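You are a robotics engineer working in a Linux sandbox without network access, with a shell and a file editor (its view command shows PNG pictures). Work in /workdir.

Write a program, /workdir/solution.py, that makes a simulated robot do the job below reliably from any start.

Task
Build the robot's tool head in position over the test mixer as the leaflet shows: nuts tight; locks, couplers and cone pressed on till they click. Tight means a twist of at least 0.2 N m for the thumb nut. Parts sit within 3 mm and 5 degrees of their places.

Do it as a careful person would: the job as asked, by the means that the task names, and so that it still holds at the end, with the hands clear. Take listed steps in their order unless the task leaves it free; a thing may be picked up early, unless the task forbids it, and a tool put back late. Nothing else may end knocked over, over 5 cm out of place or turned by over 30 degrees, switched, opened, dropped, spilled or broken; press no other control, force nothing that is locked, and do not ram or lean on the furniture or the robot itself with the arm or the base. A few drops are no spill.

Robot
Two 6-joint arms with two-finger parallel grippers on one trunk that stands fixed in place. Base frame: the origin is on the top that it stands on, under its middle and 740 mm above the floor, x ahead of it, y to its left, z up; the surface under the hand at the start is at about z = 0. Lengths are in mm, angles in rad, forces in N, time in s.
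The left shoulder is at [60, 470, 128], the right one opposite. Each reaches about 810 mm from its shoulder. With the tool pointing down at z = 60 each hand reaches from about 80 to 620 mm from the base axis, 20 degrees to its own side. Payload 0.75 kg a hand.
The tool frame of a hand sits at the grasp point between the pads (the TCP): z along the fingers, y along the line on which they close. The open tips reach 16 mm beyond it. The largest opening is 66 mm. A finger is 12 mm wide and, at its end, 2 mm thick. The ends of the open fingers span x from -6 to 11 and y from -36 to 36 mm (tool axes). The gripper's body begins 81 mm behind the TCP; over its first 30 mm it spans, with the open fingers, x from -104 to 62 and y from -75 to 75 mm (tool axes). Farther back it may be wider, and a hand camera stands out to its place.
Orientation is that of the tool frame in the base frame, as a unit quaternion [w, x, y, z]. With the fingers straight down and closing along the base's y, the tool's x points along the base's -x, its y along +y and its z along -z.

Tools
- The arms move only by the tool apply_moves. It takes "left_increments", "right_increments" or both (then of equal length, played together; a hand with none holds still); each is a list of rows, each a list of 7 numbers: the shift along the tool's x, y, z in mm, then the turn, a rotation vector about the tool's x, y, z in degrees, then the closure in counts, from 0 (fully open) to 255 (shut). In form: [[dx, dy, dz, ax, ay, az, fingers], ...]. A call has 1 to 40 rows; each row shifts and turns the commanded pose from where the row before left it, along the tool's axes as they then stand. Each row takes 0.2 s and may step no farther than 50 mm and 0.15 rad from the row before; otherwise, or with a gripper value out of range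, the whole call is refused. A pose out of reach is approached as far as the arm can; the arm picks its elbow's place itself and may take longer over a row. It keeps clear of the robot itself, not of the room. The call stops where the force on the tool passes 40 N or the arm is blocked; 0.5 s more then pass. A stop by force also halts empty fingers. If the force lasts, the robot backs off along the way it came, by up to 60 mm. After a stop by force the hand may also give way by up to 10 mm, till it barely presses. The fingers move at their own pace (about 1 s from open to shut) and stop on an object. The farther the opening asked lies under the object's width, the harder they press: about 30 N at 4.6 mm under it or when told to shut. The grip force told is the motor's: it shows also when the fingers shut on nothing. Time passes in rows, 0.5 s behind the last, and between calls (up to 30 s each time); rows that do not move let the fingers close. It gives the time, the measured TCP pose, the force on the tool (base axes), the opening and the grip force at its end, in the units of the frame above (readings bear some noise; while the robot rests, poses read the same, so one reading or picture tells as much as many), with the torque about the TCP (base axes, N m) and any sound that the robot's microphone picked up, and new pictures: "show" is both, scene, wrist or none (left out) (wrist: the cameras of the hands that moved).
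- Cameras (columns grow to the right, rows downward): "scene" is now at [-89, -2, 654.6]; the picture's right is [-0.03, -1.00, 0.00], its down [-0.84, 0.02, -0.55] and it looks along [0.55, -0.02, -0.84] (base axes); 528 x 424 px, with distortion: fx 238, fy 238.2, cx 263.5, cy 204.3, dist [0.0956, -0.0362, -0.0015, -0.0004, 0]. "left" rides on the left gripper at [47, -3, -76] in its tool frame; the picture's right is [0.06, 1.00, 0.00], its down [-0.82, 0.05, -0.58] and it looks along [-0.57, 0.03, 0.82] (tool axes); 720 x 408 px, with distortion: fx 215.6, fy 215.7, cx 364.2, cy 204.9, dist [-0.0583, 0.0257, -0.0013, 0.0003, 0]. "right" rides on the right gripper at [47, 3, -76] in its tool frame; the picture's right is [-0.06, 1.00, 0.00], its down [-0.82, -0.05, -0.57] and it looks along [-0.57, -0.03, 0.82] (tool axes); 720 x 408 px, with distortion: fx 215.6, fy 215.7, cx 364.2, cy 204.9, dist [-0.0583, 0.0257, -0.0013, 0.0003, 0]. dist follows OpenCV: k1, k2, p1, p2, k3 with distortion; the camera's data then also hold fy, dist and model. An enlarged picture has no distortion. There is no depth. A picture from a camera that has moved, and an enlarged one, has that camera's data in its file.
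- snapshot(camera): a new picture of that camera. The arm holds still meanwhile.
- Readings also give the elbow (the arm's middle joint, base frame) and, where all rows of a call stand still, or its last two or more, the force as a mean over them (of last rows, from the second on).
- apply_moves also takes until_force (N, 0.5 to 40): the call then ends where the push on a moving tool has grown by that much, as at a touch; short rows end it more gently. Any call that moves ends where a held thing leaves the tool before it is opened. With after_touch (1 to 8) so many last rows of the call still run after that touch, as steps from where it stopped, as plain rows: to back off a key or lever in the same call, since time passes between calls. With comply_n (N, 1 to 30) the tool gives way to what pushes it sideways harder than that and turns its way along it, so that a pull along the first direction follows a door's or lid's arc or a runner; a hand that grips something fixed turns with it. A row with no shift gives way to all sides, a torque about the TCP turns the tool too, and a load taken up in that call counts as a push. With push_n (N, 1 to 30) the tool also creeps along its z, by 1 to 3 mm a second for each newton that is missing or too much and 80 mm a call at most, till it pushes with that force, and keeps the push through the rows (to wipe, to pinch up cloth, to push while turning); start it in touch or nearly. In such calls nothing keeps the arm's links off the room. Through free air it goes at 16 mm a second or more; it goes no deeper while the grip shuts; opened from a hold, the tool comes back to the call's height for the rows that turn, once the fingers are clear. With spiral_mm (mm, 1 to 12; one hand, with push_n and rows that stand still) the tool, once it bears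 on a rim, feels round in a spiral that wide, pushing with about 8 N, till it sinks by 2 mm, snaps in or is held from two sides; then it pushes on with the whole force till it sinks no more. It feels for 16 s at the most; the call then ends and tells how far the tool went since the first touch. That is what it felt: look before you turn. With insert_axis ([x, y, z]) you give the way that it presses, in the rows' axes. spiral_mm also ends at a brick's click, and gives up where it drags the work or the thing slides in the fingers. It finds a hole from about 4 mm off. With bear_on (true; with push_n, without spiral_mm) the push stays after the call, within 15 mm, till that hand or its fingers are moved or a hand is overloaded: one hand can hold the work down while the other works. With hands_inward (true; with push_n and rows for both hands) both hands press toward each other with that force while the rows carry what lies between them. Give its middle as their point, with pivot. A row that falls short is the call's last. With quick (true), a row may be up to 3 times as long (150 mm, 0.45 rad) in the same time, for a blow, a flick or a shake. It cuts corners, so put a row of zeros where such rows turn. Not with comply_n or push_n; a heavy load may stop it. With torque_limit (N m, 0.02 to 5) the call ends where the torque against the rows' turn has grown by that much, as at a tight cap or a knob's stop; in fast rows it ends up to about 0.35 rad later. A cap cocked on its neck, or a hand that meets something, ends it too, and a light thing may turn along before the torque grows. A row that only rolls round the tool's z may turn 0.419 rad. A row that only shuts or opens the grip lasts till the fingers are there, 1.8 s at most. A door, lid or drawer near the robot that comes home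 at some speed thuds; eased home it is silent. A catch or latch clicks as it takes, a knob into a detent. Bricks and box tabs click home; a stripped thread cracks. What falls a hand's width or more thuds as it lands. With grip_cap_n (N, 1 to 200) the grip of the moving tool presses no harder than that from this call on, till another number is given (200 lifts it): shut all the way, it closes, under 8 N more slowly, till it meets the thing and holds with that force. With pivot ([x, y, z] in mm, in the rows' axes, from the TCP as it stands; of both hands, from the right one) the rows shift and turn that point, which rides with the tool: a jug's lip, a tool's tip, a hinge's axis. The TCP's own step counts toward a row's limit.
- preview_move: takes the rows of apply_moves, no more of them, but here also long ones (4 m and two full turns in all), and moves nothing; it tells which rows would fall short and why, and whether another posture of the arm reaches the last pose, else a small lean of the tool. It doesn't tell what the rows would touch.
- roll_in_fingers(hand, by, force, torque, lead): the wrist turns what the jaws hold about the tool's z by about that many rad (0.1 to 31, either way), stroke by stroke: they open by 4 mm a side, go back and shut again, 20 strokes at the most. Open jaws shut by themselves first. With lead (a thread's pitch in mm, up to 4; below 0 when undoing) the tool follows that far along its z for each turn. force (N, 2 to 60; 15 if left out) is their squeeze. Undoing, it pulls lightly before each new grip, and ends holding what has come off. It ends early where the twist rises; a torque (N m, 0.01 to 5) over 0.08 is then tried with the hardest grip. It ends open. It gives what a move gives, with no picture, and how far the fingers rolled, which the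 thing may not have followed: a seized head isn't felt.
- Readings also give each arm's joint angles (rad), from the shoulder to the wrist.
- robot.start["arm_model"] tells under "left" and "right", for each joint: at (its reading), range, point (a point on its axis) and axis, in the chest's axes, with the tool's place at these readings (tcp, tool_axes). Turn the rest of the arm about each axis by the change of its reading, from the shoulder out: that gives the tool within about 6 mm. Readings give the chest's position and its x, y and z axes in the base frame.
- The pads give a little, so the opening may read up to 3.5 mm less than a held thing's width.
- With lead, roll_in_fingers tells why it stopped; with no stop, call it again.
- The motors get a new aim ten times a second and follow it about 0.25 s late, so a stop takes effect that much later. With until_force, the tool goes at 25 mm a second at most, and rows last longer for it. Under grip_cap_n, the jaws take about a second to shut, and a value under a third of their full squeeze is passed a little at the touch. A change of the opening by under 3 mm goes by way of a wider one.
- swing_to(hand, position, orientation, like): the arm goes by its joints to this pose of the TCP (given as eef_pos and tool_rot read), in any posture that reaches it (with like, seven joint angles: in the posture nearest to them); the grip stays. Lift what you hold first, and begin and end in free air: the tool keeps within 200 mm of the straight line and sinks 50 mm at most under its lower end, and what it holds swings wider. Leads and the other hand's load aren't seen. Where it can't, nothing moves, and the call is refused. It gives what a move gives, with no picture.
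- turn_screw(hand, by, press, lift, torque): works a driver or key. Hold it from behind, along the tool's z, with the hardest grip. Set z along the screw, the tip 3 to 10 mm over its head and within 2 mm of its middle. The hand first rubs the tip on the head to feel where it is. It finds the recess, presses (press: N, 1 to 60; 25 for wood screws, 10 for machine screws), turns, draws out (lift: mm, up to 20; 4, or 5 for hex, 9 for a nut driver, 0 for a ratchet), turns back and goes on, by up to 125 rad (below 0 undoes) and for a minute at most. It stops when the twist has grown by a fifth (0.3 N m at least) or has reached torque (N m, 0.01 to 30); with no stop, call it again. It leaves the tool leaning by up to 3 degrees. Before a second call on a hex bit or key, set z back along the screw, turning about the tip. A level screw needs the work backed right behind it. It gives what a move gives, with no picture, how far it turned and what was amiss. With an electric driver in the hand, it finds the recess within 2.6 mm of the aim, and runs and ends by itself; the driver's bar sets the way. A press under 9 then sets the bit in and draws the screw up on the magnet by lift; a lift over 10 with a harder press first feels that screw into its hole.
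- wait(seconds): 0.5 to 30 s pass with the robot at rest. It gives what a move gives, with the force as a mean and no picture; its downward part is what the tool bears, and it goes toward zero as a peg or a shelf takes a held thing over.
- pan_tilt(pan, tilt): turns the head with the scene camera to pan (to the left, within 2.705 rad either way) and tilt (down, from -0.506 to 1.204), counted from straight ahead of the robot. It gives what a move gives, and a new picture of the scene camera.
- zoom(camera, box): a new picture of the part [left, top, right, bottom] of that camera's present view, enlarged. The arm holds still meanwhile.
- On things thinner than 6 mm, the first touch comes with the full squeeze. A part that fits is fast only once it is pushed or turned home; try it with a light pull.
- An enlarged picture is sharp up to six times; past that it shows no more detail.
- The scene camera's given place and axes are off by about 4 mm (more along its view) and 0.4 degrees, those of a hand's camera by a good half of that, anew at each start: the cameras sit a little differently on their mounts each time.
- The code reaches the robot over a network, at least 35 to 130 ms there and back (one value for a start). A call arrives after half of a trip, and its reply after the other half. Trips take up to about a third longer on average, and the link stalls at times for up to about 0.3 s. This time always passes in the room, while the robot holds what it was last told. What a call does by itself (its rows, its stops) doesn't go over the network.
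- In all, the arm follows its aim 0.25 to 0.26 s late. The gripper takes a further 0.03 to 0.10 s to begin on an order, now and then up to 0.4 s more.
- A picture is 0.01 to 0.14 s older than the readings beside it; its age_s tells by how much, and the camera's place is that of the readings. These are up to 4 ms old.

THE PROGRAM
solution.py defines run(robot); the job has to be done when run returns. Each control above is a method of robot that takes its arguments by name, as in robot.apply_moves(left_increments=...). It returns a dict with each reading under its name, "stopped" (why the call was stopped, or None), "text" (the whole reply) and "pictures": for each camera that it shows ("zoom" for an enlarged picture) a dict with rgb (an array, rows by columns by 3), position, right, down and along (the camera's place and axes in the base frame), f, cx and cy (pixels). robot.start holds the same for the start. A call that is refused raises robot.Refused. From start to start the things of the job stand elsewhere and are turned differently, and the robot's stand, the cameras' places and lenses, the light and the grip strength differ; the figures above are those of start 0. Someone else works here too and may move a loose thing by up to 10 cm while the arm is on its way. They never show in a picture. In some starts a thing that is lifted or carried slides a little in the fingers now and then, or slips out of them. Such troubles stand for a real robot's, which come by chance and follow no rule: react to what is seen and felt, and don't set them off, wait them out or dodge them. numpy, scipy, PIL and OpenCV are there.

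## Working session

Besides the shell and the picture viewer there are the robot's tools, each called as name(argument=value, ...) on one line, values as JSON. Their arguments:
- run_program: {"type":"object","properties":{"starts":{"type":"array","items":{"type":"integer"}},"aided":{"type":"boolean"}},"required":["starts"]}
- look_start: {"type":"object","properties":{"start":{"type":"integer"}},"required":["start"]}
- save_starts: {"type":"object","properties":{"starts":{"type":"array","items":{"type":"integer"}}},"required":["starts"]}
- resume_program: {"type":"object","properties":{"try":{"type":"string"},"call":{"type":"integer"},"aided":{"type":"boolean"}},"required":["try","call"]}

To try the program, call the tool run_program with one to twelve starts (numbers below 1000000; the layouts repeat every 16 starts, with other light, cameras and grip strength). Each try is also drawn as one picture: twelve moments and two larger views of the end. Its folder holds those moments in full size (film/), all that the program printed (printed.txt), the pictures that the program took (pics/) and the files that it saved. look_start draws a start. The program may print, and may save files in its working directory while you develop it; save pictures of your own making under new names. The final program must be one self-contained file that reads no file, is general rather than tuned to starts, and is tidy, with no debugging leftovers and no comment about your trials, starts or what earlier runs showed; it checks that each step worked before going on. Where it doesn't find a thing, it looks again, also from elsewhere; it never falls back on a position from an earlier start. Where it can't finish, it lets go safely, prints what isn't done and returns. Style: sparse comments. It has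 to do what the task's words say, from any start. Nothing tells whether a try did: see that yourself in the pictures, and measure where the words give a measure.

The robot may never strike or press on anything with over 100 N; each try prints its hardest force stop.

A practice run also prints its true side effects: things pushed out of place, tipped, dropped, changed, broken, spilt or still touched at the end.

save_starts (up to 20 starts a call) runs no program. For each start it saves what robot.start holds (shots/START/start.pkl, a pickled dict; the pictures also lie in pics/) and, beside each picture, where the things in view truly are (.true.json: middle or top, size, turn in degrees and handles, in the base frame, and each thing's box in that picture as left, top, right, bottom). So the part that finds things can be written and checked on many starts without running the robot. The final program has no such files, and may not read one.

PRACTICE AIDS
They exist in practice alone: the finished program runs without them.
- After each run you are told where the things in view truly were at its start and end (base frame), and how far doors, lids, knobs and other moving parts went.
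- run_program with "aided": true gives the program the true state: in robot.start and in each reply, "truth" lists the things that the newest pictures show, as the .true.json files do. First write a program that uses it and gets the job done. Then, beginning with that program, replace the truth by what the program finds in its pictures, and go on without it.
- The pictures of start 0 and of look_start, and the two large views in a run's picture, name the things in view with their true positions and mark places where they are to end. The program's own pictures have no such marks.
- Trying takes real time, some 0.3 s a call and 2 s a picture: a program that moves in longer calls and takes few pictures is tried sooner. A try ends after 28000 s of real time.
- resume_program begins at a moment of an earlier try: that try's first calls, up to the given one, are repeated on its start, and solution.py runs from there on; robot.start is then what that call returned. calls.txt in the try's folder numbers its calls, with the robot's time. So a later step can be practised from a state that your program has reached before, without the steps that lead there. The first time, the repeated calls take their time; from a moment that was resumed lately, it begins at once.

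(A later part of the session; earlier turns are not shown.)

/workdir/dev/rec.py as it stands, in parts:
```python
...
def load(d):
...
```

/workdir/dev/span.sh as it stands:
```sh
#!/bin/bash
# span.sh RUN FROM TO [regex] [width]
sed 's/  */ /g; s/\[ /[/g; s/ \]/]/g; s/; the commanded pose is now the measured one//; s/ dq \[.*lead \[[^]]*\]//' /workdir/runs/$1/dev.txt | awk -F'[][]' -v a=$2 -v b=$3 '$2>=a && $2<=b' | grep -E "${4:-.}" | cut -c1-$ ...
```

run_program(starts=[31,32,33,34,35,36,37,38,39,40,41,42])

```text
start 31: the program ran to its end; ended at 1566 s after 833 calls; force stops 0; side effects: none; picture: runs/039_start31/film.png
truly, at the start (base frame, mm): setting vial middle [222.0, 164.0, 31.0], turned -60.0 degrees; carrier plate middle [346.0, 209.0, 43.0], turned -92.0 degrees; gripper finger middle [265.0, -185.0, 35.0], turned -90.0 degrees; gripper finger middle [265.0, -240.0, 35.0], turned -90.0 degrees; gripper body middle [132.0, 187.0, 17.0], turned -84.0 degrees; finger sensor middle [325.0, -185.0, 23.0], turned -90.0 degrees; spacer sleeve middle [253.0, 450.0, 10.0], turned -93.0 degrees; finger sensor middle [325.0, -240.0, 23.0], turned -90.0 degrees; spacer sleeve middle [189.0, 431.0, 10.0], turned -61.0 degrees; flange bar middle [502.0, 151.0, 10.0], turned -105.0 degrees; air coupler middle [265.0, -305.0, 26.0], turned -90.0 degrees; thumb nut middle [132.0, -341.0, 7.0], turned -56.0 degrees; dock lock middle [491.0, -128.0, 9.0], turned -85.0 degrees; air coupler middle [325.0, -305.0, 26.0], turned -90.0 degrees; thumb nut middle [371.0, -365.0, 7.0], turned -79.0 degrees; dock lock middle [359.0, -128.0, 9.0], turned -58.0 degrees
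truly, at the end (base frame, mm): setting vial middle [290.0, -1.0, 47.0], turned -60.0 degrees; carrier plate middle [290.0, 1.0, 137.0], turned 90.0 degrees; gripper finger middle [290.0, -23.0, 87.0], turned -91.0 degrees; gripper finger middle [291.0, 25.0, 87.0], turned 90.0 degrees; gripper body middle [290.0, 1.0, 121.0], turned -90.0 degrees; finger sensor middle [311.0, 21.0, 140.0], turned 76.0 degrees; spacer sleeve middle [291.0, 48.0, 148.0], turned 176.0 degrees; finger sensor middle [311.0, -20.0, 140.0], turned -105.0 degrees; spacer sleeve middle [290.0, -47.0, 148.0], turned -109.0 degrees; flange bar middle [291.0, 1.0, 168.0], turned -91.0 degrees; air coupler middle [268.0, -19.0, 144.0], turned -29.0 degrees; thumb nut middle [290.0, 49.0, 173.0], turned -4.0 degrees; dock lock middle [290.0, 82.0, 113.0], turned -38.0 degrees; air coupler middle [268.0, 21.0, 144.0], turned -60.0 degrees; thumb nut middle [290.0, -47.0, 173.0], turned -40.0 degrees; dock lock middle [290.0, -82.0, 113.0], turned -7.0 degrees

start 32: the program ran to its end; ended at 1650 s after 860 calls; force stops 0; side effects: none; picture: runs/039_start32/film.png
truly, at the start (base frame, mm): setting vial middle [157.0, 101.0, 31.0], turned -98.0 degrees; carrier plate middle [370.0, 206.0, 43.0], turned -95.0 degrees; gripper finger middle [265.0, -235.0, 35.0], turned -90.0 degrees; gripper finger middle [265.0, -290.0, 35.0], turned -90.0 degrees; gripper body middle [264.0, 251.0, 17.0], turned -95.0 degrees; finger sensor middle [325.0, -235.0, 23.0], turned -90.0 degrees; spacer sleeve middle [162.0, 383.0, 10.0], turned -127.0 degrees; finger sensor middle [325.0, -290.0, 23.0], turned -90.0 degrees; spacer sleeve middle [387.0, 334.0, 10.0], turned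 -66.0 degrees; flange bar middle [459.0, 194.0, 10.0], turned -88.0 degrees; air coupler middle [265.0, -355.0, 26.0], turned -90.0 degrees; thumb nut middle [231.0, -458.0, 7.0], turned -99.0 degrees; dock lock middle [417.0, -146.0, 9.0], turned -73.0 degrees; air coupler middle [325.0, -355.0, 26.0], turned -90.0 degrees; thumb nut middle [323.0, -507.0, 7.0], turned -100.0 degrees; dock lock middle [415.0, -317.0, 9.0], turned -114.0 degrees
truly, at the end (base frame, mm): setting vial middle [291.0, -49.0, 47.0], turned -83.0 degrees; carrier plate middle [289.0, -51.0, 137.0], turned -90.0 degrees; gripper finger middle [289.0, -26.0, 87.0], turned -90.0 degrees; gripper finger middle [289.0, -75.0, 87.0], turned -90.0 degrees; gripper body middle [289.0, -50.0, 121.0], turned -90.0 degrees; finger sensor middle [310.0, -30.0, 140.0], turned -45.0 degrees; spacer sleeve middle [289.0, -98.0, 148.0], turned -98.0 degrees; finger sensor middle [310.0, -71.0, 140.0], turned -60.0 degrees; spacer sleeve middle [289.0, -2.0, 148.0], turned -110.0 degrees; flange bar middle [289.0, -50.0, 168.0], turned -90.0 degrees; air coupler middle [267.0, -30.0, 144.0], turned -60.0 degrees; thumb nut middle [289.0, -99.0, 173.0], turned -59.0 degrees; dock lock middle [290.0, -132.0, 113.0], turned -27.0 degrees; air coupler middle [267.0, -70.0, 144.0], turned -29.0 degrees; thumb nut middle [289.0, -3.0, 173.0], turned -62.0 degrees; dock lock middle [290.0, 32.0, 113.0], turned -83.0 degrees

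start 33: the program ran to its end; ended at 1545 s after 866 calls; force stops 0; side effects: none; picture: runs/039_start33/film.png
truly, at the start (base frame, mm): setting vial middle [181.0, 67.0, 31.0], turned -97.0 degrees; carrier plate middle [355.0, 135.0, 43.0], turned -92.0 degrees; gripper finger middle [265.0, -285.0, 35.0], turned -90.0 degrees; gripper finger middle [265.0, -340.0, 35.0], turned -90.0 degrees; gripper body middle [159.0, 186.0, 17.0], turned -82.0 degrees; finger sensor middle [325.0, -285.0, 23.0], turned -90.0 degrees; spacer sleeve middle [243.0, 325.0, 10.0], turned -66.0 degrees; finger sensor middle [325.0, -340.0, 23.0], turned -90.0 degrees; spacer sleeve middle [428.0, 238.0, 10.0], turned -54.0 degrees; flange bar middle [455.0, 41.0, 10.0], turned -92.0 degrees; air coupler middle [265.0, -405.0, 26.0], turned -90.0 degrees; thumb nut middle [177.0, -397.0, 7.0], turned -119.0 degrees; dock lock middle [410.0, -296.0, 9.0], turned -89.0 degrees; air coupler middle [325.0, -405.0, 26.0], turned -90.0 degrees; thumb nut middle [218.0, -533.0, 7.0], turned -87.0 degrees; dock lock middle [425.0, -217.0, 9.0], turned -100.0 degrees
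truly, at the end (base frame, mm): setting vial middle [291.0, -99.0, 47.0], turned -111.0 degrees; carrier plate middle [290.0, -101.0, 137.0], turned -90.0 degrees; gripper finger middle [289.0, -77.0, 87.0], turned 90.0 degrees; gripper finger middle [289.0, -124.0, 87.0], turned -90.0 degrees; gripper body middle [290.0, -100.0, 121.0], turned -91.0 degrees; finger sensor middle [311.0, -120.0, 140.0], turned -60.0 degrees; spacer sleeve middle [290.0, -148.0, 148.0], turned -81.0 degrees; finger sensor middle [311.0, -81.0, 140.0], turned 0.0 degrees; spacer sleeve middle [290.0, -53.0, 148.0], turned -86.0 degrees; flange bar middle [289.0, -100.0, 168.0], turned -90.0 degrees; air coupler middle [268.0, -80.0, 144.0], turned -45.0 degrees; thumb nut middle [290.0, -149.0, 173.0], turned -111.0 degrees; dock lock middle [290.0, -18.0, 113.0], turned -59.0 degrees; air coupler middle [268.0, -120.0, 144.0], turned -15.0 degrees; thumb nut middle [290.0, -53.0, 173.0], turned -49.0 degrees; dock lock middle [290.0, -182.0, 113.0], turned -39.0 degrees

start 34: the program ran to its end; ended at 1521 s after 829 calls; force stops 0; side effects: none; picture: runs/039_start34/film.png
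truly, at the start (base frame, mm): setting vial middle [237.0, 107.0, 31.0], turned -95.0 degrees; carrier plate middle [348.0, 143.0, 43.0], turned -79.0 degrees; gripper finger middle [265.0, -285.0, 35.0], turned -90.0 degrees; gripper finger middle [265.0, -340.0, 35.0], turned -90.0 degrees; gripper body middle [147.0, 141.0, 17.0], turned -78.0 degrees; finger sensor middle [325.0, -285.0, 23.0], turned -90.0 degrees; spacer sleeve middle [385.0, 292.0, 10.0], turned -79.0 degrees; finger sensor middle [325.0, -340.0, 23.0], turned -90.0 degrees; spacer sleeve middle [202.0, 302.0, 10.0], turned -60.0 degrees; flange bar middle [491.0, 106.0, 10.0], turned -53.0 degrees; air coupler middle [265.0, -405.0, 26.0], turned -90.0 degrees; thumb nut middle [272.0, -529.0, 7.0], turned -113.0 degrees; dock lock middle [453.0, -266.0, 9.0], turned -98.0 degrees; air coupler middle [325.0, -405.0, 26.0], turned -90.0 degrees; thumb nut middle [370.0, -549.0, 7.0], turned -57.0 degrees; dock lock middle [377.0, -384.0, 9.0], turned -115.0 degrees
truly, at the end (base frame, mm): setting vial middle [291.0, -100.0, 47.0], turned -96.0 degrees; carrier plate middle [290.0, -100.0, 137.0], turned -90.0 degrees; gripper finger middle [290.0, -77.0, 87.0], turned 90.0 degrees; gripper finger middle [290.0, -124.0, 87.0], turned -90.0 degrees; gripper body middle [290.0, -100.0, 121.0], turned -90.0 degrees; finger sensor middle [311.0, -81.0, 140.0], turned 0.0 degrees; spacer sleeve middle [290.0, -52.0, 148.0], turned -170.0 degrees; finger sensor middle [312.0, -121.0, 140.0], turned -60.0 degrees; spacer sleeve middle [290.0, -148.0, 148.0], turned -76.0 degrees; flange bar middle [290.0, -100.0, 168.0], turned -90.0 degrees; air coupler middle [268.0, -120.0, 144.0], turned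 -15.0 degrees; thumb nut middle [290.0, -52.0, 173.0], turned -64.0 degrees; dock lock middle [290.0, -18.0, 113.0], turned -54.0 degrees; air coupler middle [268.0, -80.0, 144.0], turned -45.0 degrees; thumb nut middle [290.0, -148.0, 173.0], turned -6.0 degrees; dock lock middle [290.0, -182.0, 113.0], turned -41.0 degrees

start 35: the program ran to its end; ended at 1549 s after 858 calls; force stops 0; side effects: none; picture: runs/039_start35/film.png
truly, at the start (base frame, mm): setting vial middle [240.0, 61.0, 31.0], turned -91.0 degrees; carrier plate middle [325.0, 120.0, 43.0], turned -81.0 degrees; gripper finger middle [265.0, -285.0, 35.0], turned -90.0 degrees; gripper finger middle [265.0, -340.0, 35.0], turned -90.0 degrees; gripper body middle [141.0, 107.0, 17.0], turned -77.0 degrees; finger sensor middle [325.0, -285.0, 23.0], turned -90.0 degrees; spacer sleeve middle [225.0, 192.0, 10.0], turned -98.0 degrees; finger sensor middle [325.0, -340.0, 23.0], turned -90.0 degrees; spacer sleeve middle [242.0, 273.0, 10.0], turned -121.0 degrees; flange bar middle [497.0, 56.0, 10.0], turned -128.0 degrees; air coupler middle [265.0, -405.0, 26.0], turned -90.0 degrees; thumb nut middle [171.0, -398.0, 7.0], turned -116.0 degrees; dock lock middle [436.0, -196.0, 9.0], turned -55.0 degrees; air coupler middle [325.0, -405.0, 26.0], turned -90.0 degrees; thumb nut middle [205.0, -453.0, 7.0], turned -57.0 degrees; dock lock middle [438.0, -295.0, 9.0], turned -73.0 degrees
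truly, at the end (base frame, mm): setting vial middle [291.0, -100.0, 47.0], turned -106.0 degrees; carrier plate middle [290.0, -100.0, 137.0], turned -90.0 degrees; gripper finger middle [291.0, -76.0, 87.0], turned 90.0 degrees; gripper finger middle [290.0, -124.0, 87.0], turned -90.0 degrees; gripper body middle [290.0, -99.0, 121.0], turned -90.0 degrees; finger sensor middle [312.0, -79.0, 140.0], turned 14.0 degrees; spacer sleeve middle [290.0, -148.0, 148.0], turned -158.0 degrees; finger sensor middle [312.0, -119.0, 140.0], turned -61.0 degrees; spacer sleeve middle [290.0, -53.0, 148.0], turned -105.0 degrees; flange bar middle [290.0, -100.0, 168.0], turned 90.0 degrees; air coupler middle [269.0, -119.0, 144.0], turned -15.0 degrees; thumb nut middle [290.0, -148.0, 173.0], turned -111.0 degrees; dock lock middle [290.0, -18.0, 113.0], turned -10.0 degrees; air coupler middle [269.0, -79.0, 144.0], turned -46.0 degrees; thumb nut middle [290.0, -52.0, 173.0], turned -33.0 degrees; dock lock middle [290.0, -182.0, 113.0], turned -132.0 degrees

start 36: the program ran to its end; ended at 1490 s after 833 calls; force stops 0; side effects: none; picture: runs/039_start36/film.png
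truly, at the start (base frame, mm): setting vial middle [321.0, 17.0, 31.0], turned -113.0 degrees; carrier plate middle [304.0, 197.0, 43.0], turned -94.0 degrees; gripper finger middle [215.0, -235.0, 35.0], turned -90.0 degrees; gripper finger middle [215.0, -290.0, 35.0], turned -90.0 degrees; gripper body middle [117.0, 188.0, 17.0], turned -107.0 degrees; finger sensor middle [275.0, -235.0, 23.0], turned -90.0 degrees; spacer sleeve middle [177.0, 315.0, 10.0], turned -100.0 degrees; finger sensor middle [275.0, -290.0, 23.0], turned -90.0 degrees; spacer sleeve middle [226.0, 392.0, 10.0], turned -93.0 degrees; flange bar middle [411.0, 82.0, 10.0], turned -76.0 degrees; air coupler middle [215.0, -355.0, 26.0], turned -90.0 degrees; thumb nut middle [76.0, -334.0, 7.0], turned -58.0 degrees; dock lock middle [350.0, -121.0, 9.0], turned -110.0 degrees; air coupler middle [275.0, -355.0, 26.0], turned -90.0 degrees; thumb nut middle [262.0, -449.0, 7.0], turned -129.0 degrees; dock lock middle [327.0, -300.0, 9.0], turned -69.0 degrees
truly, at the end (base frame, mm): setting vial middle [239.0, -50.0, 47.0], turned -68.0 degrees; carrier plate middle [240.0, -49.0, 137.0], turned 90.0 degrees; gripper body middle [241.0, -49.0, 121.0], turned -90.0 degrees; finger sensor middle [263.0, -28.0, 140.0], turned -15.0 degrees; spacer sleeve middle [240.0, -1.0, 148.0], turned -140.0 degrees; finger sensor middle [262.0, -69.0, 140.0], turned -75.0 degrees; spacer sleeve middle [240.0, -98.0, 148.0], turned 22.0 degrees; flange bar middle [240.0, -50.0, 168.0], turned -90.0 degrees; air coupler middle [219.0, -29.0, 144.0], turned -45.0 degrees; thumb nut middle [240.0, -1.0, 173.0], turned -70.0 degrees; dock lock middle [240.0, -132.0, 113.0], turned -35.0 degrees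; air coupler middle [219.0, -69.0, 144.0], turned -30.0 degrees; thumb nut middle [240.0, -97.0, 173.0], turned -125.0 degrees; dock lock middle [240.0, 32.0, 113.0], turned 22.0 degrees; changer cone middle [240.0, -50.0, 182.0], turned -62.0 degrees; tool head leaflet middle [515.0, -406.0, 133.0], turned -86.0 degrees

start 37: the program ran to its end; ended at 1667 s after 904 calls; force stops 0; side effects: none; picture: runs/039_start37/film.png
truly, at the start (base frame, mm): setting vial middle [378.0, -53.0, 31.0], turned -74.0 degrees; carrier plate middle [341.0, 95.0, 43.0], turned -105.0 degrees; gripper finger middle [265.0, -335.0, 35.0], turned -90.0 degrees; gripper finger middle [265.0, -390.0, 35.0], turned -90.0 degrees; gripper body middle [209.0, 151.0, 17.0], turned -79.0 degrees; finger sensor middle [325.0, -335.0, 23.0], turned -90.0 degrees; spacer sleeve middle [365.0, 303.0, 10.0], turned -125.0 degrees; finger sensor middle [325.0, -390.0, 23.0], turned -90.0 degrees; spacer sleeve middle [449.0, 204.0, 10.0], turned -89.0 degrees; flange bar middle [505.0, 110.0, 10.0], turned -65.0 degrees; air coupler middle [265.0, -455.0, 26.0], turned -90.0 degrees; thumb nut middle [244.0, -542.0, 7.0], turned -82.0 degrees; dock lock middle [339.0, -269.0, 9.0], turned -116.0 degrees; air coupler middle [325.0, -455.0, 26.0], turned -90.0 degrees; thumb nut middle [398.0, -582.0, 7.0], turned -67.0 degrees; dock lock middle [381.0, -291.0, 9.0], turned -104.0 degrees
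truly, at the end (base frame, mm): setting vial middle [289.0, -151.0, 47.0], turned -58.0 degrees; carrier plate middle [290.0, -149.0, 137.0], turned -90.0 degrees; gripper body middle [291.0, -149.0, 121.0], turned -90.0 degrees; finger sensor middle [312.0, -169.0, 140.0], turned -75.0 degrees; spacer sleeve middle [291.0, -101.0, 148.0], turned -157.0 degrees; finger sensor middle [312.0, -129.0, 140.0], turned 15.0 degrees; spacer sleeve middle [291.0, -197.0, 148.0], turned -87.0 degrees; flange bar middle [291.0, -149.0, 168.0], turned -90.0 degrees; air coupler middle [269.0, -129.0, 144.0], turned -29.0 degrees; thumb nut middle [291.0, -101.0, 173.0], turned -125.0 degrees; dock lock middle [290.0, -232.0, 113.0], turned -161.0 degrees; air coupler middle [269.0, -169.0, 144.0], turned 0.0 degrees; thumb nut middle [290.0, -197.0, 173.0], turned 14.0 degrees; dock lock middle [290.0, -68.0, 113.0], turned -14.0 degrees; changer cone middle [291.0, -149.0, 182.0], turned -94.0 degrees; tool head leaflet middle [613.0, -439.0, 133.0], turned -103.0 degrees

start 38: the program ran to its end; ended at 1560 s after 867 calls; force stops 0; side effects: none; picture: runs/039_start38/film.png
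truly, at the start (base frame, mm): setting vial middle [241.0, 59.0, 31.0], turned -75.0 degrees; carrier plate middle [359.0, 162.0, 43.0], turned -93.0 degrees; gripper finger middle [265.0, -285.0, 35.0], turned -90.0 degrees; gripper finger middle [265.0, -340.0, 35.0], turned -90.0 degrees; gripper body middle [151.0, 192.0, 17.0], turned -105.0 degrees; finger sensor middle [325.0, -285.0, 23.0], turned -90.0 degrees; spacer sleeve middle [185.0, 311.0, 10.0], turned -58.0 degrees; finger sensor middle [325.0, -340.0, 23.0], turned -90.0 degrees; spacer sleeve middle [377.0, 345.0, 10.0], turned -80.0 degrees; flange bar middle [445.0, 196.0, 10.0], turned -107.0 degrees; air coupler middle [265.0, -405.0, 26.0], turned -90.0 degrees; thumb nut middle [271.0, -555.0, 7.0], turned -78.0 degrees; dock lock middle [382.0, -247.0, 9.0], turned -52.0 degrees; air coupler middle [325.0, -405.0, 26.0], turned -90.0 degrees; thumb nut middle [239.0, -473.0, 7.0], turned -113.0 degrees; dock lock middle [432.0, -353.0, 9.0], turned -108.0 degrees
truly, at the end (base frame, mm): setting vial middle [290.0, -99.0, 47.0], turned -60.0 degrees; carrier plate middle [290.0, -100.0, 137.0], turned -90.0 degrees; gripper finger middle [289.0, -124.0, 87.0], turned 90.0 degrees; gripper body middle [290.0, -100.0, 121.0], turned -90.0 degrees; finger sensor middle [311.0, -81.0, 140.0], turned -1.0 degrees; spacer sleeve middle [289.0, -148.0, 148.0], turned -70.0 degrees; finger sensor middle [311.0, -120.0, 140.0], turned -60.0 degrees; spacer sleeve middle [290.0, -52.0, 148.0], turned 173.0 degrees; flange bar middle [289.0, -101.0, 168.0], turned -90.0 degrees; air coupler middle [268.0, -80.0, 144.0], turned -45.0 degrees; thumb nut middle [290.0, -52.0, 173.0], turned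 -11.0 degrees; dock lock middle [290.0, -18.0, 113.0], turned 23.0 degrees; air coupler middle [268.0, -120.0, 144.0], turned -15.0 degrees; thumb nut middle [290.0, -148.0, 173.0], turned 9.0 degrees; dock lock middle [290.0, -182.0, 113.0], turned -168.0 degrees; changer cone middle [289.0, -101.0, 182.0], turned -95.0 degrees

start 39: the program ran to its end; ended at 1528 s after 840 calls; force stops 0; side effects: none; picture: runs/039_start39/film.png
truly, at the start (base frame, mm): setting vial middle [291.0, 47.0, 31.0], turned -90.0 degrees; carrier plate middle [327.0, 185.0, 43.0], turned -94.0 degrees; gripper finger middle [265.0, -285.0, 35.0], turned -90.0 degrees; gripper finger middle [265.0, -340.0, 35.0], turned -90.0 degrees; gripper body middle [120.0, 49.0, 17.0], turned -109.0 degrees; finger sensor middle [325.0, -285.0, 23.0], turned -90.0 degrees; spacer sleeve middle [232.0, 251.0, 10.0], turned -112.0 degrees; finger sensor middle [325.0, -340.0, 23.0], turned -90.0 degrees; spacer sleeve middle [418.0, 309.0, 10.0], turned -74.0 degrees; flange bar middle [424.0, 20.0, 10.0], turned -87.0 degrees; air coupler middle [265.0, -405.0, 26.0], turned -90.0 degrees; thumb nut middle [215.0, -441.0, 7.0], turned -128.0 degrees; dock lock middle [402.0, -268.0, 9.0], turned -51.0 degrees; air coupler middle [325.0, -405.0, 26.0], turned -90.0 degrees; thumb nut middle [356.0, -555.0, 7.0], turned -93.0 degrees; dock lock middle [415.0, -343.0, 9.0], turned -62.0 degrees
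truly, at the end (base frame, mm): setting vial middle [291.0, -99.0, 47.0], turned -105.0 degrees; carrier plate middle [290.0, -100.0, 137.0], turned 90.0 degrees; gripper finger middle [289.0, -124.0, 87.0], turned 89.0 degrees; gripper finger middle [290.0, -76.0, 87.0], turned -90.0 degrees; gripper body middle [290.0, -99.0, 121.0], turned -90.0 degrees; finger sensor middle [312.0, -120.0, 140.0], turned -60.0 degrees; spacer sleeve middle [290.0, -147.0, 148.0], turned -83.0 degrees; finger sensor middle [312.0, -79.0, 140.0], turned 0.0 degrees; spacer sleeve middle [291.0, -52.0, 148.0], turned -98.0 degrees; flange bar middle [289.0, -99.0, 168.0], turned -90.0 degrees; air coupler middle [269.0, -119.0, 144.0], turned -15.0 degrees; thumb nut middle [290.0, -148.0, 173.0], turned -107.0 degrees; dock lock middle [290.0, -182.0, 113.0], turned 10.0 degrees; air coupler middle [269.0, -79.0, 144.0], turned -44.0 degrees; thumb nut middle [290.0, -52.0, 173.0], turned -52.0 degrees; dock lock middle [290.0, -18.0, 113.0], turned -109.0 degrees

start 40: the program ran to its end; ended at 1823 s after 975 calls; force stops 0; side effects: none; picture: runs/039_start40/film.png
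truly, at the start (base frame, mm): setting vial middle [255.0, 42.0, 31.0], turned -117.0 degrees; carrier plate middle [349.0, 182.0, 43.0], turned -100.0 degrees; gripper finger middle [265.0, -285.0, 35.0], turned -90.0 degrees; gripper finger middle [265.0, -340.0, 35.0], turned -90.0 degrees; gripper body middle [142.0, 102.0, 17.0], turned -73.0 degrees; finger sensor middle [325.0, -285.0, 23.0], turned -90.0 degrees; spacer sleeve middle [138.0, 229.0, 10.0], turned -62.0 degrees; finger sensor middle [325.0, -340.0, 23.0], turned -90.0 degrees; spacer sleeve middle [232.0, 354.0, 10.0], turned -65.0 degrees; flange bar middle [558.0, 31.0, 10.0], turned -100.0 degrees; air coupler middle [265.0, -405.0, 26.0], turned -90.0 degrees; thumb nut middle [192.0, -496.0, 7.0], turned -97.0 degrees; dock lock middle [343.0, -224.0, 9.0], turned -89.0 degrees; air coupler middle [325.0, -405.0, 26.0], turned -90.0 degrees; thumb nut middle [302.0, -484.0, 7.0], turned -66.0 degrees; dock lock middle [428.0, -333.0, 9.0], turned -60.0 degrees
truly, at the end (base frame, mm): setting vial middle [290.0, -99.0, 47.0], turned -109.0 degrees; carrier plate middle [290.0, -100.0, 137.0], turned -90.0 degrees; gripper finger middle [289.0, -124.0, 87.0], turned 90.0 degrees; gripper finger middle [290.0, -77.0, 87.0], turned -90.0 degrees; gripper body middle [290.0, -99.0, 121.0], turned -91.0 degrees; finger sensor middle [311.0, -120.0, 140.0], turned -61.0 degrees; spacer sleeve middle [291.0, -53.0, 148.0], turned -93.0 degrees; finger sensor middle [312.0, -79.0, 140.0], turned 0.0 degrees; spacer sleeve middle [290.0, -148.0, 148.0], turned -93.0 degrees; flange bar middle [291.0, -101.0, 168.0], turned 90.0 degrees; air coupler middle [269.0, -119.0, 144.0], turned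 -15.0 degrees; thumb nut middle [290.0, -52.0, 173.0], turned -44.0 degrees; dock lock middle [290.0, -182.0, 113.0], turned 91.0 degrees; air coupler middle [269.0, -79.0, 144.0], turned -45.0 degrees; thumb nut middle [290.0, -148.0, 173.0], turned -120.0 degrees; dock lock middle [290.0, -18.0, 113.0], turned 15.0 degrees

start 41: the program ran to its end; ended at 657 s after 330 calls; force stops 0; side effects: none; picture: runs/039_start41/film.png
truly, at the start (base frame, mm): setting vial middle [178.0, 65.0, 31.0], turned -65.0 degrees; carrier plate middle [350.0, 220.0, 43.0], turned -75.0 degrees; gripper finger middle [265.0, -235.0, 35.0], turned -90.0 degrees; gripper finger middle [265.0, -290.0, 35.0], turned -90.0 degrees; gripper body middle [160.0, 241.0, 17.0], turned -61.0 degrees; finger sensor middle [325.0, -235.0, 23.0], turned -90.0 degrees; spacer sleeve middle [182.0, 334.0, 10.0], turned -92.0 degrees; finger sensor middle [325.0, -290.0, 23.0], turned -90.0 degrees; spacer sleeve middle [284.0, 366.0, 10.0], turned -116.0 degrees; flange bar middle [487.0, 228.0, 10.0], turned -106.0 degrees; air coupler middle [265.0, -355.0, 26.0], turned -90.0 degrees; thumb nut middle [241.0, -440.0, 7.0], turned -101.0 degrees; dock lock middle [364.0, -247.0, 9.0], turned -78.0 degrees; air coupler middle [325.0, -355.0, 26.0], turned -90.0 degrees; thumb nut middle [372.0, -476.0, 7.0], turned -102.0 degrees; dock lock middle [445.0, -284.0, 9.0], turned -114.0 degrees
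truly, at the end (base frame, mm): setting vial middle [291.0, -50.0, 47.0], turned -79.0 degrees; carrier plate middle [290.0, -50.0, 137.0], turned -90.0 degrees; gripper finger middle [290.0, -26.0, 87.0], turned -90.0 degrees; gripper finger middle [289.0, -74.0, 87.0], turned -90.0 degrees; gripper body middle [160.0, 241.0, 17.0], turned -61.0 degrees; finger sensor middle [325.0, -235.0, 23.0], turned -90.0 degrees; spacer sleeve middle [182.0, 334.0, 10.0], turned -92.0 degrees; finger sensor middle [325.0, -290.0, 23.0], turned -90.0 degrees; spacer sleeve middle [284.0, 366.0, 10.0], turned -116.0 degrees; flange bar middle [487.0, 228.0, 10.0], turned -106.0 degrees; air coupler middle [265.0, -355.0, 26.0], turned -90.0 degrees; thumb nut middle [241.0, -440.0, 7.0], turned -101.0 degrees; dock lock middle [290.0, -132.0, 113.0], turned 20.0 degrees; air coupler middle [325.0, -355.0, 26.0], turned -90.0 degrees; thumb nut middle [372.0, -476.0, 7.0], turned -102.0 degrees; dock lock middle [445.0, -284.0, 9.0], turned -114.0 degrees
Stopped because the dock lock is not fast. Not mounted or not fast: 2 dock lock, 1 gripper body, 2 finger sensor, 2 air coupler, 2 spacer sleeve, 1 flange bar, 2 thumb nut, 1 changer cone

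start 42: the program ran to its end; ended at 1615 s after 934 calls; force stops 0; side effects: none; picture: runs/039_start42/film.png
truly, at the start (base frame, mm): setting vial middle [198.0, 48.0, 31.0], turned -77.0 degrees; carrier plate middle [348.0, 183.0, 43.0], turned -89.0 degrees; gripper finger middle [265.0, -285.0, 35.0], turned -90.0 degrees; gripper finger middle [265.0, -340.0, 35.0], turned -90.0 degrees; gripper body middle [258.0, 195.0, 17.0], turned -73.0 degrees; finger sensor middle [325.0, -285.0, 23.0], turned -90.0 degrees; spacer sleeve middle [192.0, 339.0, 10.0], turned -116.0 degrees; finger sensor middle [325.0, -340.0, 23.0], turned -90.0 degrees; spacer sleeve middle [442.0, 232.0, 10.0], turned -79.0 degrees; flange bar middle [465.0, 129.0, 10.0], turned -104.0 degrees; air coupler middle [265.0, -405.0, 26.0], turned -90.0 degrees; thumb nut middle [194.0, -490.0, 7.0], turned -54.0 degrees; dock lock middle [336.0, -219.0, 9.0], turned -64.0 degrees; air coupler middle [325.0, -405.0, 26.0], turned -90.0 degrees; thumb nut middle [353.0, -486.0, 7.0], turned -109.0 degrees; dock lock middle [457.0, -257.0, 9.0], turned -70.0 degrees
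truly, at the end (base frame, mm): setting vial middle [289.0, -99.0, 47.0], turned -91.0 degrees; carrier plate middle [290.0, -100.0, 137.0], turned -90.0 degrees; gripper body middle [289.0, -101.0, 121.0], turned -90.0 degrees; finger sensor middle [311.0, -121.0, 140.0], turned -60.0 degrees; spacer sleeve middle [290.0, -148.0, 148.0], turned -129.0 degrees; finger sensor middle [310.0, -82.0, 140.0], turned -1.0 degrees; spacer sleeve middle [291.0, -53.0, 148.0], turned -96.0 degrees; flange bar middle [290.0, -101.0, 168.0], turned -90.0 degrees; air coupler middle [268.0, -81.0, 144.0], turned -45.0 degrees; thumb nut middle [290.0, -148.0, 173.0], turned -14.0 degrees; dock lock middle [290.0, -18.0, 113.0], turned -64.0 degrees; air coupler middle [268.0, -121.0, 144.0], turned -15.0 degrees; thumb nut middle [290.0, -52.0, 173.0], turned -165.0 degrees; dock lock middle [290.0, -182.0, 113.0], turned -115.0 degrees; changer cone middle [290.0, -101.0, 182.0], turned -75.0 degrees; tool head leaflet middle [596.0, -432.0, 133.0], turned -90.0 degrees
```

```bash
cd /workdir; dev/span.sh 039_start41 160 260 . 210 | head -150
```

```text
[160] went r [285.9 -33.3 170.1] miss [0.8 -0.8 -3.2] [-0.3 0.2 0.1] F [6.6 8. 5.4] w 26.80
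[161] went r [285.9 -33.3 170.1] miss [1.3 0.5 -1.6] [-0.1 0.1 -0.] F [3.1 4.2 3.1] w 26.80
[162] went r [285.9 -33.3 170.1] miss [-0.9 -1.1 -5.7] [-0.6 0.3 -0.] F [7.4 10.8 4.3] w 26.80
[163] went r [285.9 -33.3 170.1] miss [-0.3 -0.1 -1.6] [-0.2 0.2 0.] F [2. 5.8 2.5] w 26.80
[164] went r [285.9 -33.3 159.5] miss [-1.3 -0.5 -1.4] [-0.2 0. 0.1] F [1.4 2.6 5.4] w 26.80
[165] went r [285.9 -33.3 150.5] miss [0.1 -0.4 -1.8] [-0. 0.2 0.] F [0.9 2.7 4.9] w 26.80
[166] went r [285.9 -33.3 141.5] miss [0.2 -0.4 -1.8] [-0.4 0. 0.1] F [-0.1 -0.2 3.7] w 26.80
[167] went r [285.9 -33.3 132.5] miss [-0.3 -0.4 -0.5] [-0.4 0.1 0.] F [2.2 2.8 6.2] w 26.80
[168] went r [285.9 -33.3 123.5] miss [0.1 -0.2 -0.6] [-0.4 0.1 -0.] F [0.8 3.6 5.7] w 26.80
[169] went r [285.9 -33.3 117.1] miss [0.6 1.3 3.6] [0.4 0.1 -0.3] F [3.7 5.7 16.7] w 26.80
[169] ## lowered gripper finger [0.5 1.7 0.6]
[170] slid 0.98 [3.2 -0. -6.7 0.1 -6.7 -0.2] snug 0.94
[170] fit#52 held gripper finger 0.94 67 x [0.1 -0. -0.4 0. -0.4 -0.2] sd [0.1 0.4 0.3 0.4 0.3 0.3]
[170] ## stands [0.5 1.5 1.2] 0.13
[173] went r [286.9 -32.4 141.4] miss [0.2 0.8 -0.4] [-0.1 0.1 0.3] F [-1.3 -0.6 -8.] w 38.80
[174] fit#53 dock 0.89 435 x [-0.2 0.4 -0.3 0. 0. 0.1] sd [0.1 0.1 0.1 0. 0. 0.]
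[174] fit#54 check gripper finger 0.92 48 x [-0.1 -1.3 0.3 -1. -0.3 -0.] sd [0.6 0.4 0.4 0.5 0.7 0.3]
[174] ## checked gripper finger 0.92 [0.1 1.3 0.3]
[174] ## STATE 3 call 174
[174] plan dock lock picks [0.1 0.1 0.6 1.2 1.9 0.4 1. inf inf inf inf inf inf inf] puts [0.6 1. 1.9 3.7 6.5 1.4 4. inf inf inf 6.4 6.6 inf 7.]
[174] plan dock lock picks [0.1 0.1 0.6 1.2 1.9 0.4 1. inf inf inf inf inf inf inf] puts [8.2 1.5 2.1 3.9 6.4 2. 5.3 0.7 0.9 1.9 3.7 6.5 1.7 4.]
[174] plan dock lock picks [0.7 0.8 1.5 1.9 2.5 0.8 2.3 inf inf inf inf inf inf inf] puts [0.6 1. 1.9 3.7 6.5 1.4 4. inf inf inf 6.4 6.6 inf 7.]
[174] plan dock lock picks [0.7 0.8 1.5 1.9 2.5 0.8 2.3 inf inf inf inf inf inf inf] puts [8.2 1.5 2.1 3.9 6.4 2. 5.3 0.7 0.9 1.9 3.7 6.5 1.7 4.]
[174] ## carry dock lock right 1.31 [360.6 -246.7 0.] [286.4 -132.3 104.] lean 0.00
[175] went r [363.6 -246.7 84.] miss [1.4 0.5 0.7] [-0.1 -0.3 -0.3] F [11.7 7.3 0.6] w 38.80
[177] fit#55 dock lock 0.72 62 x [0.7 0.7 -0.1 0. 0. 0.] sd [0.1 0.1 0.4 0.2 0.2 0.2]
[178] went r [364.3 -246. 41.] miss [-0. 1.4 -1.5] [0. -0.2 0.3] F [0.6 0.5 3.4] w 29.10
[179] fit#56 dock lock 0.69 153 x [0.3 0.5 0.3 0. 0. -0.] sd [0.2 0.1 0.4 0.2 0.2 0.2]
[180] went r [364.5 -245.6 22.] miss [0.2 -0.8 -0.5] [0.2 0.1 -0.4] F [2.1 1.9 5.4] w 29.10
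[181] ## gripped dock lock 16.90
[181] off [-0.1 0. -1.3 0. -0.2 -0.]
[182] went r [364.5 -246.7 26.7] miss [1. 0.6 0.2] [-0.1 0. 0.] F [-0.5 -0.6 -7.5] w 16.90
[183] went r [365.4 -246.1 71.9] miss [-0.1 -0.6 -0.7] [0. -0.2 -0.] F [-1.6 -0.7 -7.9] w 16.90
[184] went r [286.4 -129.3 157.3] miss [-1.1 -0.6 -1.7] [-0.1 -0. -0.2] F [2.1 2.1 5.9] w 16.90
[185] slid 0.93 [-1.5 -0.4 3.4 -0. 9.9 0.] snug 0.94
[185] fit#57 held dock lock 0.94 18 x [0.5 -0.2 -0. -0.1 0.7 -0.] sd [0.2 0.1 0.3 0.4 0.5 0.5]
[185] fit#58 dock 0.86 321 x [0.2 -0.1 -0.3 0.1 -0.2 -0.] sd [0.1 0.1 0.2 0.1 0.1 0.1]
[186] went r [286.1 -129. 143.3] miss [-1.1 0.4 -0.8] [-0.3 0.2 -0.3] F [1.8 3.2 5.4] w 16.90
[187] slid 0.91 [-0.7 0. 1. -0.1 7.1 0.] snug 0.64
[187] fit#59 held dock lock 0.64 45 x [-0.3 0.1 -0.2 0. 0.2 -0.] sd [0.2 0.1 0.3 0.4 0.5 0.5]
[187] fit#60 dock 0.77 460 x [-0.1 0.3 0.2 0.1 -0.2 0.1] sd [0.1 0. 0.2 0. 0. 0.1]
[188] went r [286.3 -129.4 141.1] miss [0.7 0.4 -3.4] [0. 0.2 0.1] F [1.7 4.3 3.8] w 16.90
[189] went r [286.3 -129.4 141.1] miss [0.5 -0.7 -3.3] [-0.4 0.2 0.2] F [3.8 5.6 5.2] w 16.90
[190] went r [286.3 -129.4 141.1] miss [-1.3 -0.7 -2.4] [-0.4 0.2 0.1] F [4.8 5.8 4.2] w 16.90
[191] went r [286.3 -129.4 141.1] miss [0.7 -1.6 -1.5] [-0.2 0.5 0.3] F [-0.3 1.4 0.5] w 16.90
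[192] went r [286.3 -129.4 141.1] miss [1. -0.8 1.3] [-0.2 0.1 0.3] F [4.3 6.6 3.5] w 16.90
[193] went r [286.3 -129.4 133.5] miss [-0.9 0.3 1.7] [0.1 -0.2 0.] F [3.1 4.6 5.5] w 16.90
[194] went r [286.3 -129.4 124.5] miss [-0.3 0.3 3.5] [0.4 -0.3 0.1] F [1.6 2.7 6.2] w 16.90
[195] went r [286.3 -129.4 121.5] miss [-0.2 0.4 4.3] [0.6 -0.3 -0.] F [2.1 2.9 7.8] w 16.90
[195] ## lowered dock lock [-0.1 0.5 1.3]
[196] slid 0.89 [0.7 0. -1. 0.1 1.4 -0.] snug 0.72
[196] fit#61 held dock lock 0.72 46 x [-0.1 0. 0.1 0.1 -0.2 -0.] sd [0.2 0.1 0.3 0.4 0.4 0.5]
[196] ## stands [0.1 0.7 0.8] 0.81
[197] went r [286.3 -129.5 120.6] miss [0.2 0.7 4.5] [0.7 -0.4 -0.1] F [-3.4 -5.4 2.3] w 16.90
[198] went r [286.3 -129.5 117.6] miss [0.2 0.8 7.5] [0.7 -0.4 -0.1] F [-1.6 -1.4 11.] w 16.90
[199] went r [286.3 -129.5 114.6] miss [0.2 1. 10.4] [0.9 -0.6 -0.1] F [0.6 2.9 19.8] w 16.90
[200] went r [286.3 -129.5 111.6] miss [0.3 1.1 13.3] [1.1 -0.8 -0.1] F [-3. -4. 21.7] w 16.90
[201] went r [286.3 -129.5 108.6] miss [0.2 1.2 16.2] [1.5 -0.8 -0.2] F [-3.9 -3.3 21.8] w 16.90
[202] went r [286.3 -129.5 105.6] miss [-0. 1.5 17.5] [1.8 -1. -0.1] F [-3.3 -3.5 21.3] w 16.50
[203] went r [286.3 -129.5 102.6] miss [0.2 2.2 18.4] [2.2 -1.3 -0.2] F [-1.5 0.1 26.3] w 16.20
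[203] ## pressed 0 25 [-1.5 0.1 26.3]
[206] went r [285.8 -127.6 144.9] miss [-0.5 -0.3 2.] [0.3 -0.2 -0.1] F [-0.9 0.2 -7.9] w 29.20
[207] fit#62 dock 0.83 489 x [-0.2 -0.1 -0.2 0.1 -0.1 -0.] sd [0.1 0.1 0.2 0.1 0.1 0.1]
[207] fit#63 check dock lock 0.89 58 x [-0.5 -0.4 1. 0.5 1.8 -0.] sd [0.2 0.1 0.4 0.4 0.4 1.]
[207] ## checked dock lock 0.89 [0.4 -0.5 1.]
[208] went r [286. -133.9 168.6] miss [-0. 0.3 2.1] [0.2 -0.1 0.2] F [7. 10.2 3.4] w 29.20
[209] fit#64 dock 0.85 376 x [-0.4 -0.4 -0.4 -0. -0. 0.1] sd [0.1 0.1 0.3 0.1 0.1 0.1]
[211] went r [286. -133.9 146.6] miss [-0.6 0.1 2.1] [0.3 -0.2 -0.1] F [1.7 1. 5.6] w 0.00
[212] went r [286. -133.9 146.6] miss [-0.6 -0.6 1.9] [-0. -0.2 -0.1] F [0.4 -0.4 4.4] w 0.00
[213] went r [286. -133.9 134.6] miss [0.2 -0.2 4.7] [0.3 -0.4 -0.2] F [-0.1 0.1 15.] w 0.00
[214] went r [286. -133.9 131.6] miss [0.3 -0.1 7.7] [0.4 -0.6 -0.3] F [0. -0.1 19.7] w 0.00
[215] went r [286. -133.9 128.6] miss [0.4 -0. 10.7] [1. -0.8 -0.2] F [-1. -2.7 19.3] w 0.00
[216] went r [286. -133.9 125.6] miss [0.6 0. 13.7] [1.3 -0.8 -0.2] F [-5.1 -7.1 20.1] w 0.00
[217] went r [286. -133.9 122.6] miss [0.8 0.2 16.7] [1.5 -1.1 0.] F [-5. -7.8 25.6] w 0.00
[218] went r [286. -133.9 119.6] miss [1. 0.3 19.7] [1.7 -1.4 0.] F [-3.5 -6.9 33.7] w 0.00
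[218] ## pressed 0 22 [-3.5 -6.9 33.7]
[219] went r [286. -133.9 168.6] miss [0.1 -0.3 -2.4] [-0.2 -0.1 -0.1] F [-4.8 -7.7 -5.6] w 0.00
[220] ## TROUBLE the dock lock is not fast
[221] went r [285.8 -134.3 186.5] miss [-0.6 0.2 2.8] [0.3 -0.2 0.2] F [-1. 0. -7.7] w 40.00
[222] went r [270. -560. 290.] miss [-1.2 0.5 2.] [-0.2 -0.3 -0.] F [-5.8 3. -8.2] w 40.00
[227] cand finger sensor [321.6 -286.5] -0.00 0.58 0.92 1.00
[227] cand finger sensor [321.1 -232.1] -0.00 0.59 0.92 1.00
[227] ## found finger sensor [321.1 -232.1 6.] -0.00
[227] cand finger sensor [321.6 -286.5] -0.00 0.58 0.92 1.00
[227] ## found finger sensor [321.6 -286.5 6.] -0.00
[227] cand air coupler [262.8 -351.4] -0.00 0.65 0.92 1.00
[227] cand air coupler [322.2 -351.1] 0.00 0.62 0.92 1.00
[227] ## found air coupler [262.8 -351.4 12.] -0.00
[227] cand air coupler [322.2 -351.1] 0.00 0.62 0.92 1.00
[227] ## found air coupler [322.2 -351.1 12.] 0.00
[227] cand gripper body [155.3 237.6] 29.68 0.83 0.77 0.98
[227] cand gripper body [155.4 237.8] -150.38 0.83 0.70 0.98
[227] ## found gripper body [155.3 237.6 -0.] 29.68
[227] cand flange bar [478.4 226.] -15.26 0.85 0.64 1.00
[227] ## found flange bar [478.4 226. -0.] -15.26
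[227] cand changer cone [416.8 -382.] -0.00 0.70 0.85 1.00
[227] ## found changer cone [416.8 -382. -0.] -0.00
[227] cand dock lock [439.6 -279.9] -0.00 0.82 0.92 0.97
[227] ## found dock lock [439.6 -279.9 -0.] -0.00
[227] cand thumb nut [239. -436.1] -0.00 0.79 0.89 1.00
[227] cand thumb nut [369.4 -471.] 0.00 0.80 0.86 1.00
[227] ## found thumb nut [239. -436.1 -0.] -0.00
[227] cand thumb nut [369.4 -471.] 0.00 0.80 0.86 1.00
[227] ## found thumb nut [369.4 -471. -0.] 0.00
[227] cand spacer sleeve [277.6 360.2] -0.00 0.54 0.92 1.00
[227] cand spacer sleeve [177.2 328.7] 0.00 0.48 0.95 1.00
[227] ## found spacer sleeve [277.6 360.2 -0.] -0.00
[227] cand spacer sleeve [177.2 328.7] 0.00 0.48 0.95 1.00
[227] ## found spacer sleeve [177.2 328.7 -0.] 0.00
[228] went r [286. -133.9 168.6] miss [0.9 -0.2 -0.9] [0.3 0.1 -0.3] F [-5.2 -10.1 -2.6] w 40.00
[229] fit#65 dock 0.84 413 x [-0.6 -0.2 -0.3 0. 0. 0.1] sd [0.1 0.1 0.3 0.1 0.1 0.1]
[231] went r [286. -133.9 146.6] miss [-0.4 -0.5 1.] [0.2 -0.2 0.] F [1.3 2.5 5.] w 0.00
[232] went r [286. -133.9 134.6] miss [-0.3 -0.8 4.3] [0.2 -0.3 0.1] F [0.1 0.8 16.9] w 0.00
[233] went r [286. -133.9 131.6] miss [-0.1 -0.7 7.3] [0.3 -0.4 -0.1] F [0.2 -1.8 19.9] w 0.00
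[234] went r [286. -133.9 128.6] miss [-0. -0.6 10.3] [0.7 -0.5 -0.1] F [-1. -0.8 21.6] w 0.00
[235] went r [286. -133.9 125.6] miss [0.2 -0.5 13.3] [0.9 -0.8 -0.] F [-4.6 -8. 24.5] w 0.00
[236] went r [286. -133.9 122.6] miss [0.3 -0.3 16.3] [1.1 -0.9 0.1] F [-4.6 -10.1 29.9] w 0.00
[236] ## pressed 0 19 [-4.6 -10.1 29.9]
[237] went r [286. -133.9 168.6] miss [-0.6 1.7 2.3] [0.4 -0.4 0.1] F [-0.3 -1. -7.8] w 0.00
[238] ## TROUBLE the dock lock is not fast
[239] went r [285.6 -132.3 194.3] miss [1.4 -0.4 0.] [-0. -0.3 -0.2] F [-1. 0.4 -7.9] w 40.00
[240] went r [270. -560. 290.] miss [-1.7 1.5 -1.1] [0. 0. 0.2] F [-6.1 3.6 -7.7] w 40.00
[245] cand finger sensor [321.7 -287.2] -0.00 0.58 0.91 1.00
[245] cand finger sensor [321.2 -232.6] 0.00 0.61 0.87 1.00
[245] ## found finger sensor [321.7 -287.2 6.] -0.00
[245] cand finger sensor [321.2 -232.6] 0.00 0.61 0.87 1.00
[245] ## found finger sensor [321.2 -232.6 6.] 0.00
[245] cand air coupler [262.9 -352.] -0.00 0.65 0.93 1.00
[245] cand air coupler [322.2 -351.7] 0.00 0.65 0.92 1.00
[245] ## found air coupler [262.9 -352. 12.] -0.00
[245] cand air coupler [322.2 -351.7] 0.00 0.65 0.92 1.00
[245] ## found air coupler [322.2 -351.7 12.] 0.00
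[245] cand gripper body [155.9 236.9] 29.59 0.82 0.75 0.98
[245] cand gripper body [155.6 238.1] -150.44 0.82 0.66 0.98
[245] ## found gripper body [155.9 236.9 -0.] 29.59
[245] cand flange bar [479.1 225.] -16.66 0.86 0.70 1.00
[245] ## found flange bar [479.1 225. 0.] -16.66
[245] cand changer cone [416.9 -382.7] -0.00 0.71 0.83 1.00
[245] ## found changer cone [416.9 -382.7 -0.] -0.00
[245] cand dock lock [439.7 -280.5] -0.00 0.81 0.93 1.00
[245] ## found dock lock [439.7 -280.5 -0.] -0.00
[245] cand thumb nut [369.4 -471.7] 0.00 0.78 0.88 1.00
[245] cand thumb nut [239.4 -436.1] 0.00 0.80 0.85 1.00
[245] ## found thumb nut [369.4 -471.7 -0.] 0.00
[245] cand thumb nut [239.4 -436.1] 0.00 0.80 0.85 1.00
[245] ## found thumb nut [239.4 -436.1 -0.] 0.00
[245] cand spacer sleeve [278.1 359.8] 0.00 0.54 0.92 1.00
[245] cand spacer sleeve [177.6 328.3] -0.00 0.49 0.96 1.00
[245] ## found spacer sleeve [177.6 328.3 -0.] -0.00
[245] cand spacer sleeve [278.1 359.8] 0.00 0.54 0.92 1.00
```

```bash
cd /workdir; for r in runs/039_start*; do echo "$(basename $r) snaps $(grep -o 'heard:[^/]*' $r/dev.txt | grep -ow snap | wc -l) pops $(grep -o 'heard:[^/]*' $r/dev.txt | grep -ow pop | wc -l) others: $(grep -o 'heard:[^/]*' $r/dev.txt | grep -v snap | sort | uniq -c | tr '\n' ';') printed: $(wc -l < $r/printed.txt)"; grep -E "TROUBLE|examined|make room|## turn" $r/dev.txt | sed 's/  */ /g' | cut -c1-150; done
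```

```text
039_start31 snaps 5 pops 0 others:  printed: 0
[161] ## TROUBLE the dock lock is not where it was
[795] ## TROUBLE no hand gets at the changer cone
039_start32 snaps 5 pops 0 others:  printed: 0
[396] ## TROUBLE the spacer sleeve is not where it was
039_start33 snaps 5 pops 0 others:  printed: 0
039_start34 snaps 5 pops 0 others:  printed: 0
039_start35 snaps 5 pops 0 others:  printed: 0
039_start36 snaps 5 pops 0 others:  printed: 0
039_start37 snaps 5 pops 0 others:  printed: 0
039_start38 snaps 5 pops 0 others:  printed: 0
[44] ## TROUBLE the setting vial is not where it was
039_start39 snaps 5 pops 0 others:  printed: 0
[196] ## TROUBLE the dock lock is not where it was
039_start40 snaps 5 pops 0 others:  printed: 0
[50] ## TROUBLE the setting vial is not where it was
[459] ## TROUBLE the flange bar is not where it was
[478] ## TROUBLE the flange bar is not where it was
[487] ## examined flange bar [549.9 33. 12. ] 0.00 [556.6 32.2 -0. ] [-0. -0. 1.]
[935] ## TROUBLE the changer cone slipped from the fingers
[950] ## examined changer cone [ 413.1 -395.4 15. ] 0.00 [ 413.3 -394.9 -0. ] [0. 0. 1.]
039_start41 snaps 0 pops 0 others:  printed: 1
[220] ## TROUBLE the dock lock is not fast
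[238] ## TROUBLE the dock lock is not fast
[255] ## TROUBLE the dock lock is not fast
[273] ## TROUBLE the dock lock is not fast
[291] ## TROUBLE the dock lock is not fast
[309] ## TROUBLE the dock lock is not fast
[328] ## TROUBLE the dock lock is not fast
039_start42 snaps 5 pops 0 others:  printed: 0
[44] ## TROUBLE the setting vial is not where it was
```

```bash
cd /workdir/dev; python3 - <<'E'
import rec,re
L=rec.load('/workdir/runs/039_start41')
for k,(n,kw,r) in enumerate(L):
    if 'heard' in r['text'] or 'snap' in r['text']: print(k,n,[l for l in r['text'].split('\n') if 'heard' in l or 'snap' in l])
for k in range(193,208):
    n,kw,r=L[k]; print(k,n,r.get('clock'),r.get('right_eef_pos'),r.get('right_wrist_force'),r.get('right_gripper_width'))
print(L[196][2]['text'])
import glob
for run in sorted(glob.glob('/workdir/runs/03[1-9]_start*')):
    try: L=rec.load(run)
    except Exception as e: continue
    x=[(k,n) for k,(n,kw,r) in enumerate(L) if 'heard' in r['text'] and n not in('apply_moves',)]
    if x: print(run,x)
E
```

```text
193 apply_moves 359.2 [291.7, -130.5, 134.3] [3.1, 4.6, 5.5] 16.9
194 apply_moves 360.8 [292.2, -130.6, 127.1] [1.6, 2.7, 6.2] 16.9
195 apply_moves 362.2 [292.3, -130.5, 125.0] [2.1, 2.9, 7.8] 16.9
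196 zoom None None None None
197 apply_moves 363.9 [292.7, -130.3, 124.3] [-3.4, -5.4, 2.3] 16.9
198 apply_moves 365.6 [292.7, -130.2, 124.3] [-1.6, -1.4, 11.0] 16.9
199 apply_moves 367.6 [292.7, -130.1, 124.2] [0.6, 2.9, 19.8] 16.9
200 apply_moves 369.9 [292.7, -130.0, 124.1] [-3.0, -4.0, 21.7] 16.9
201 apply_moves 372.5 [292.6, -130.0, 124.0] [-3.9, -3.3, 21.8] 16.9
202 apply_moves 375.4 [292.3, -129.7, 122.3] [-3.3, -3.5, 21.3] 16.5
203 apply_moves 378.4 [292.4, -129.1, 120.3] [-1.5, 0.1, 26.3] 16.2
204 apply_moves 379.7 [292.4, -129.1, 120.2] [1.5, 1.6, 2.4] 16.1
205 apply_moves 380.7 [292.0, -128.9, 120.1] [0.8, 0.5, 1.6] 29.2
206 apply_moves 382.3 [291.8, -129.2, 146.2] [-0.9, 0.2, -7.9] 29.2
207 zoom None None None None
2.27 times; it has an f, cx and cy of its own
```

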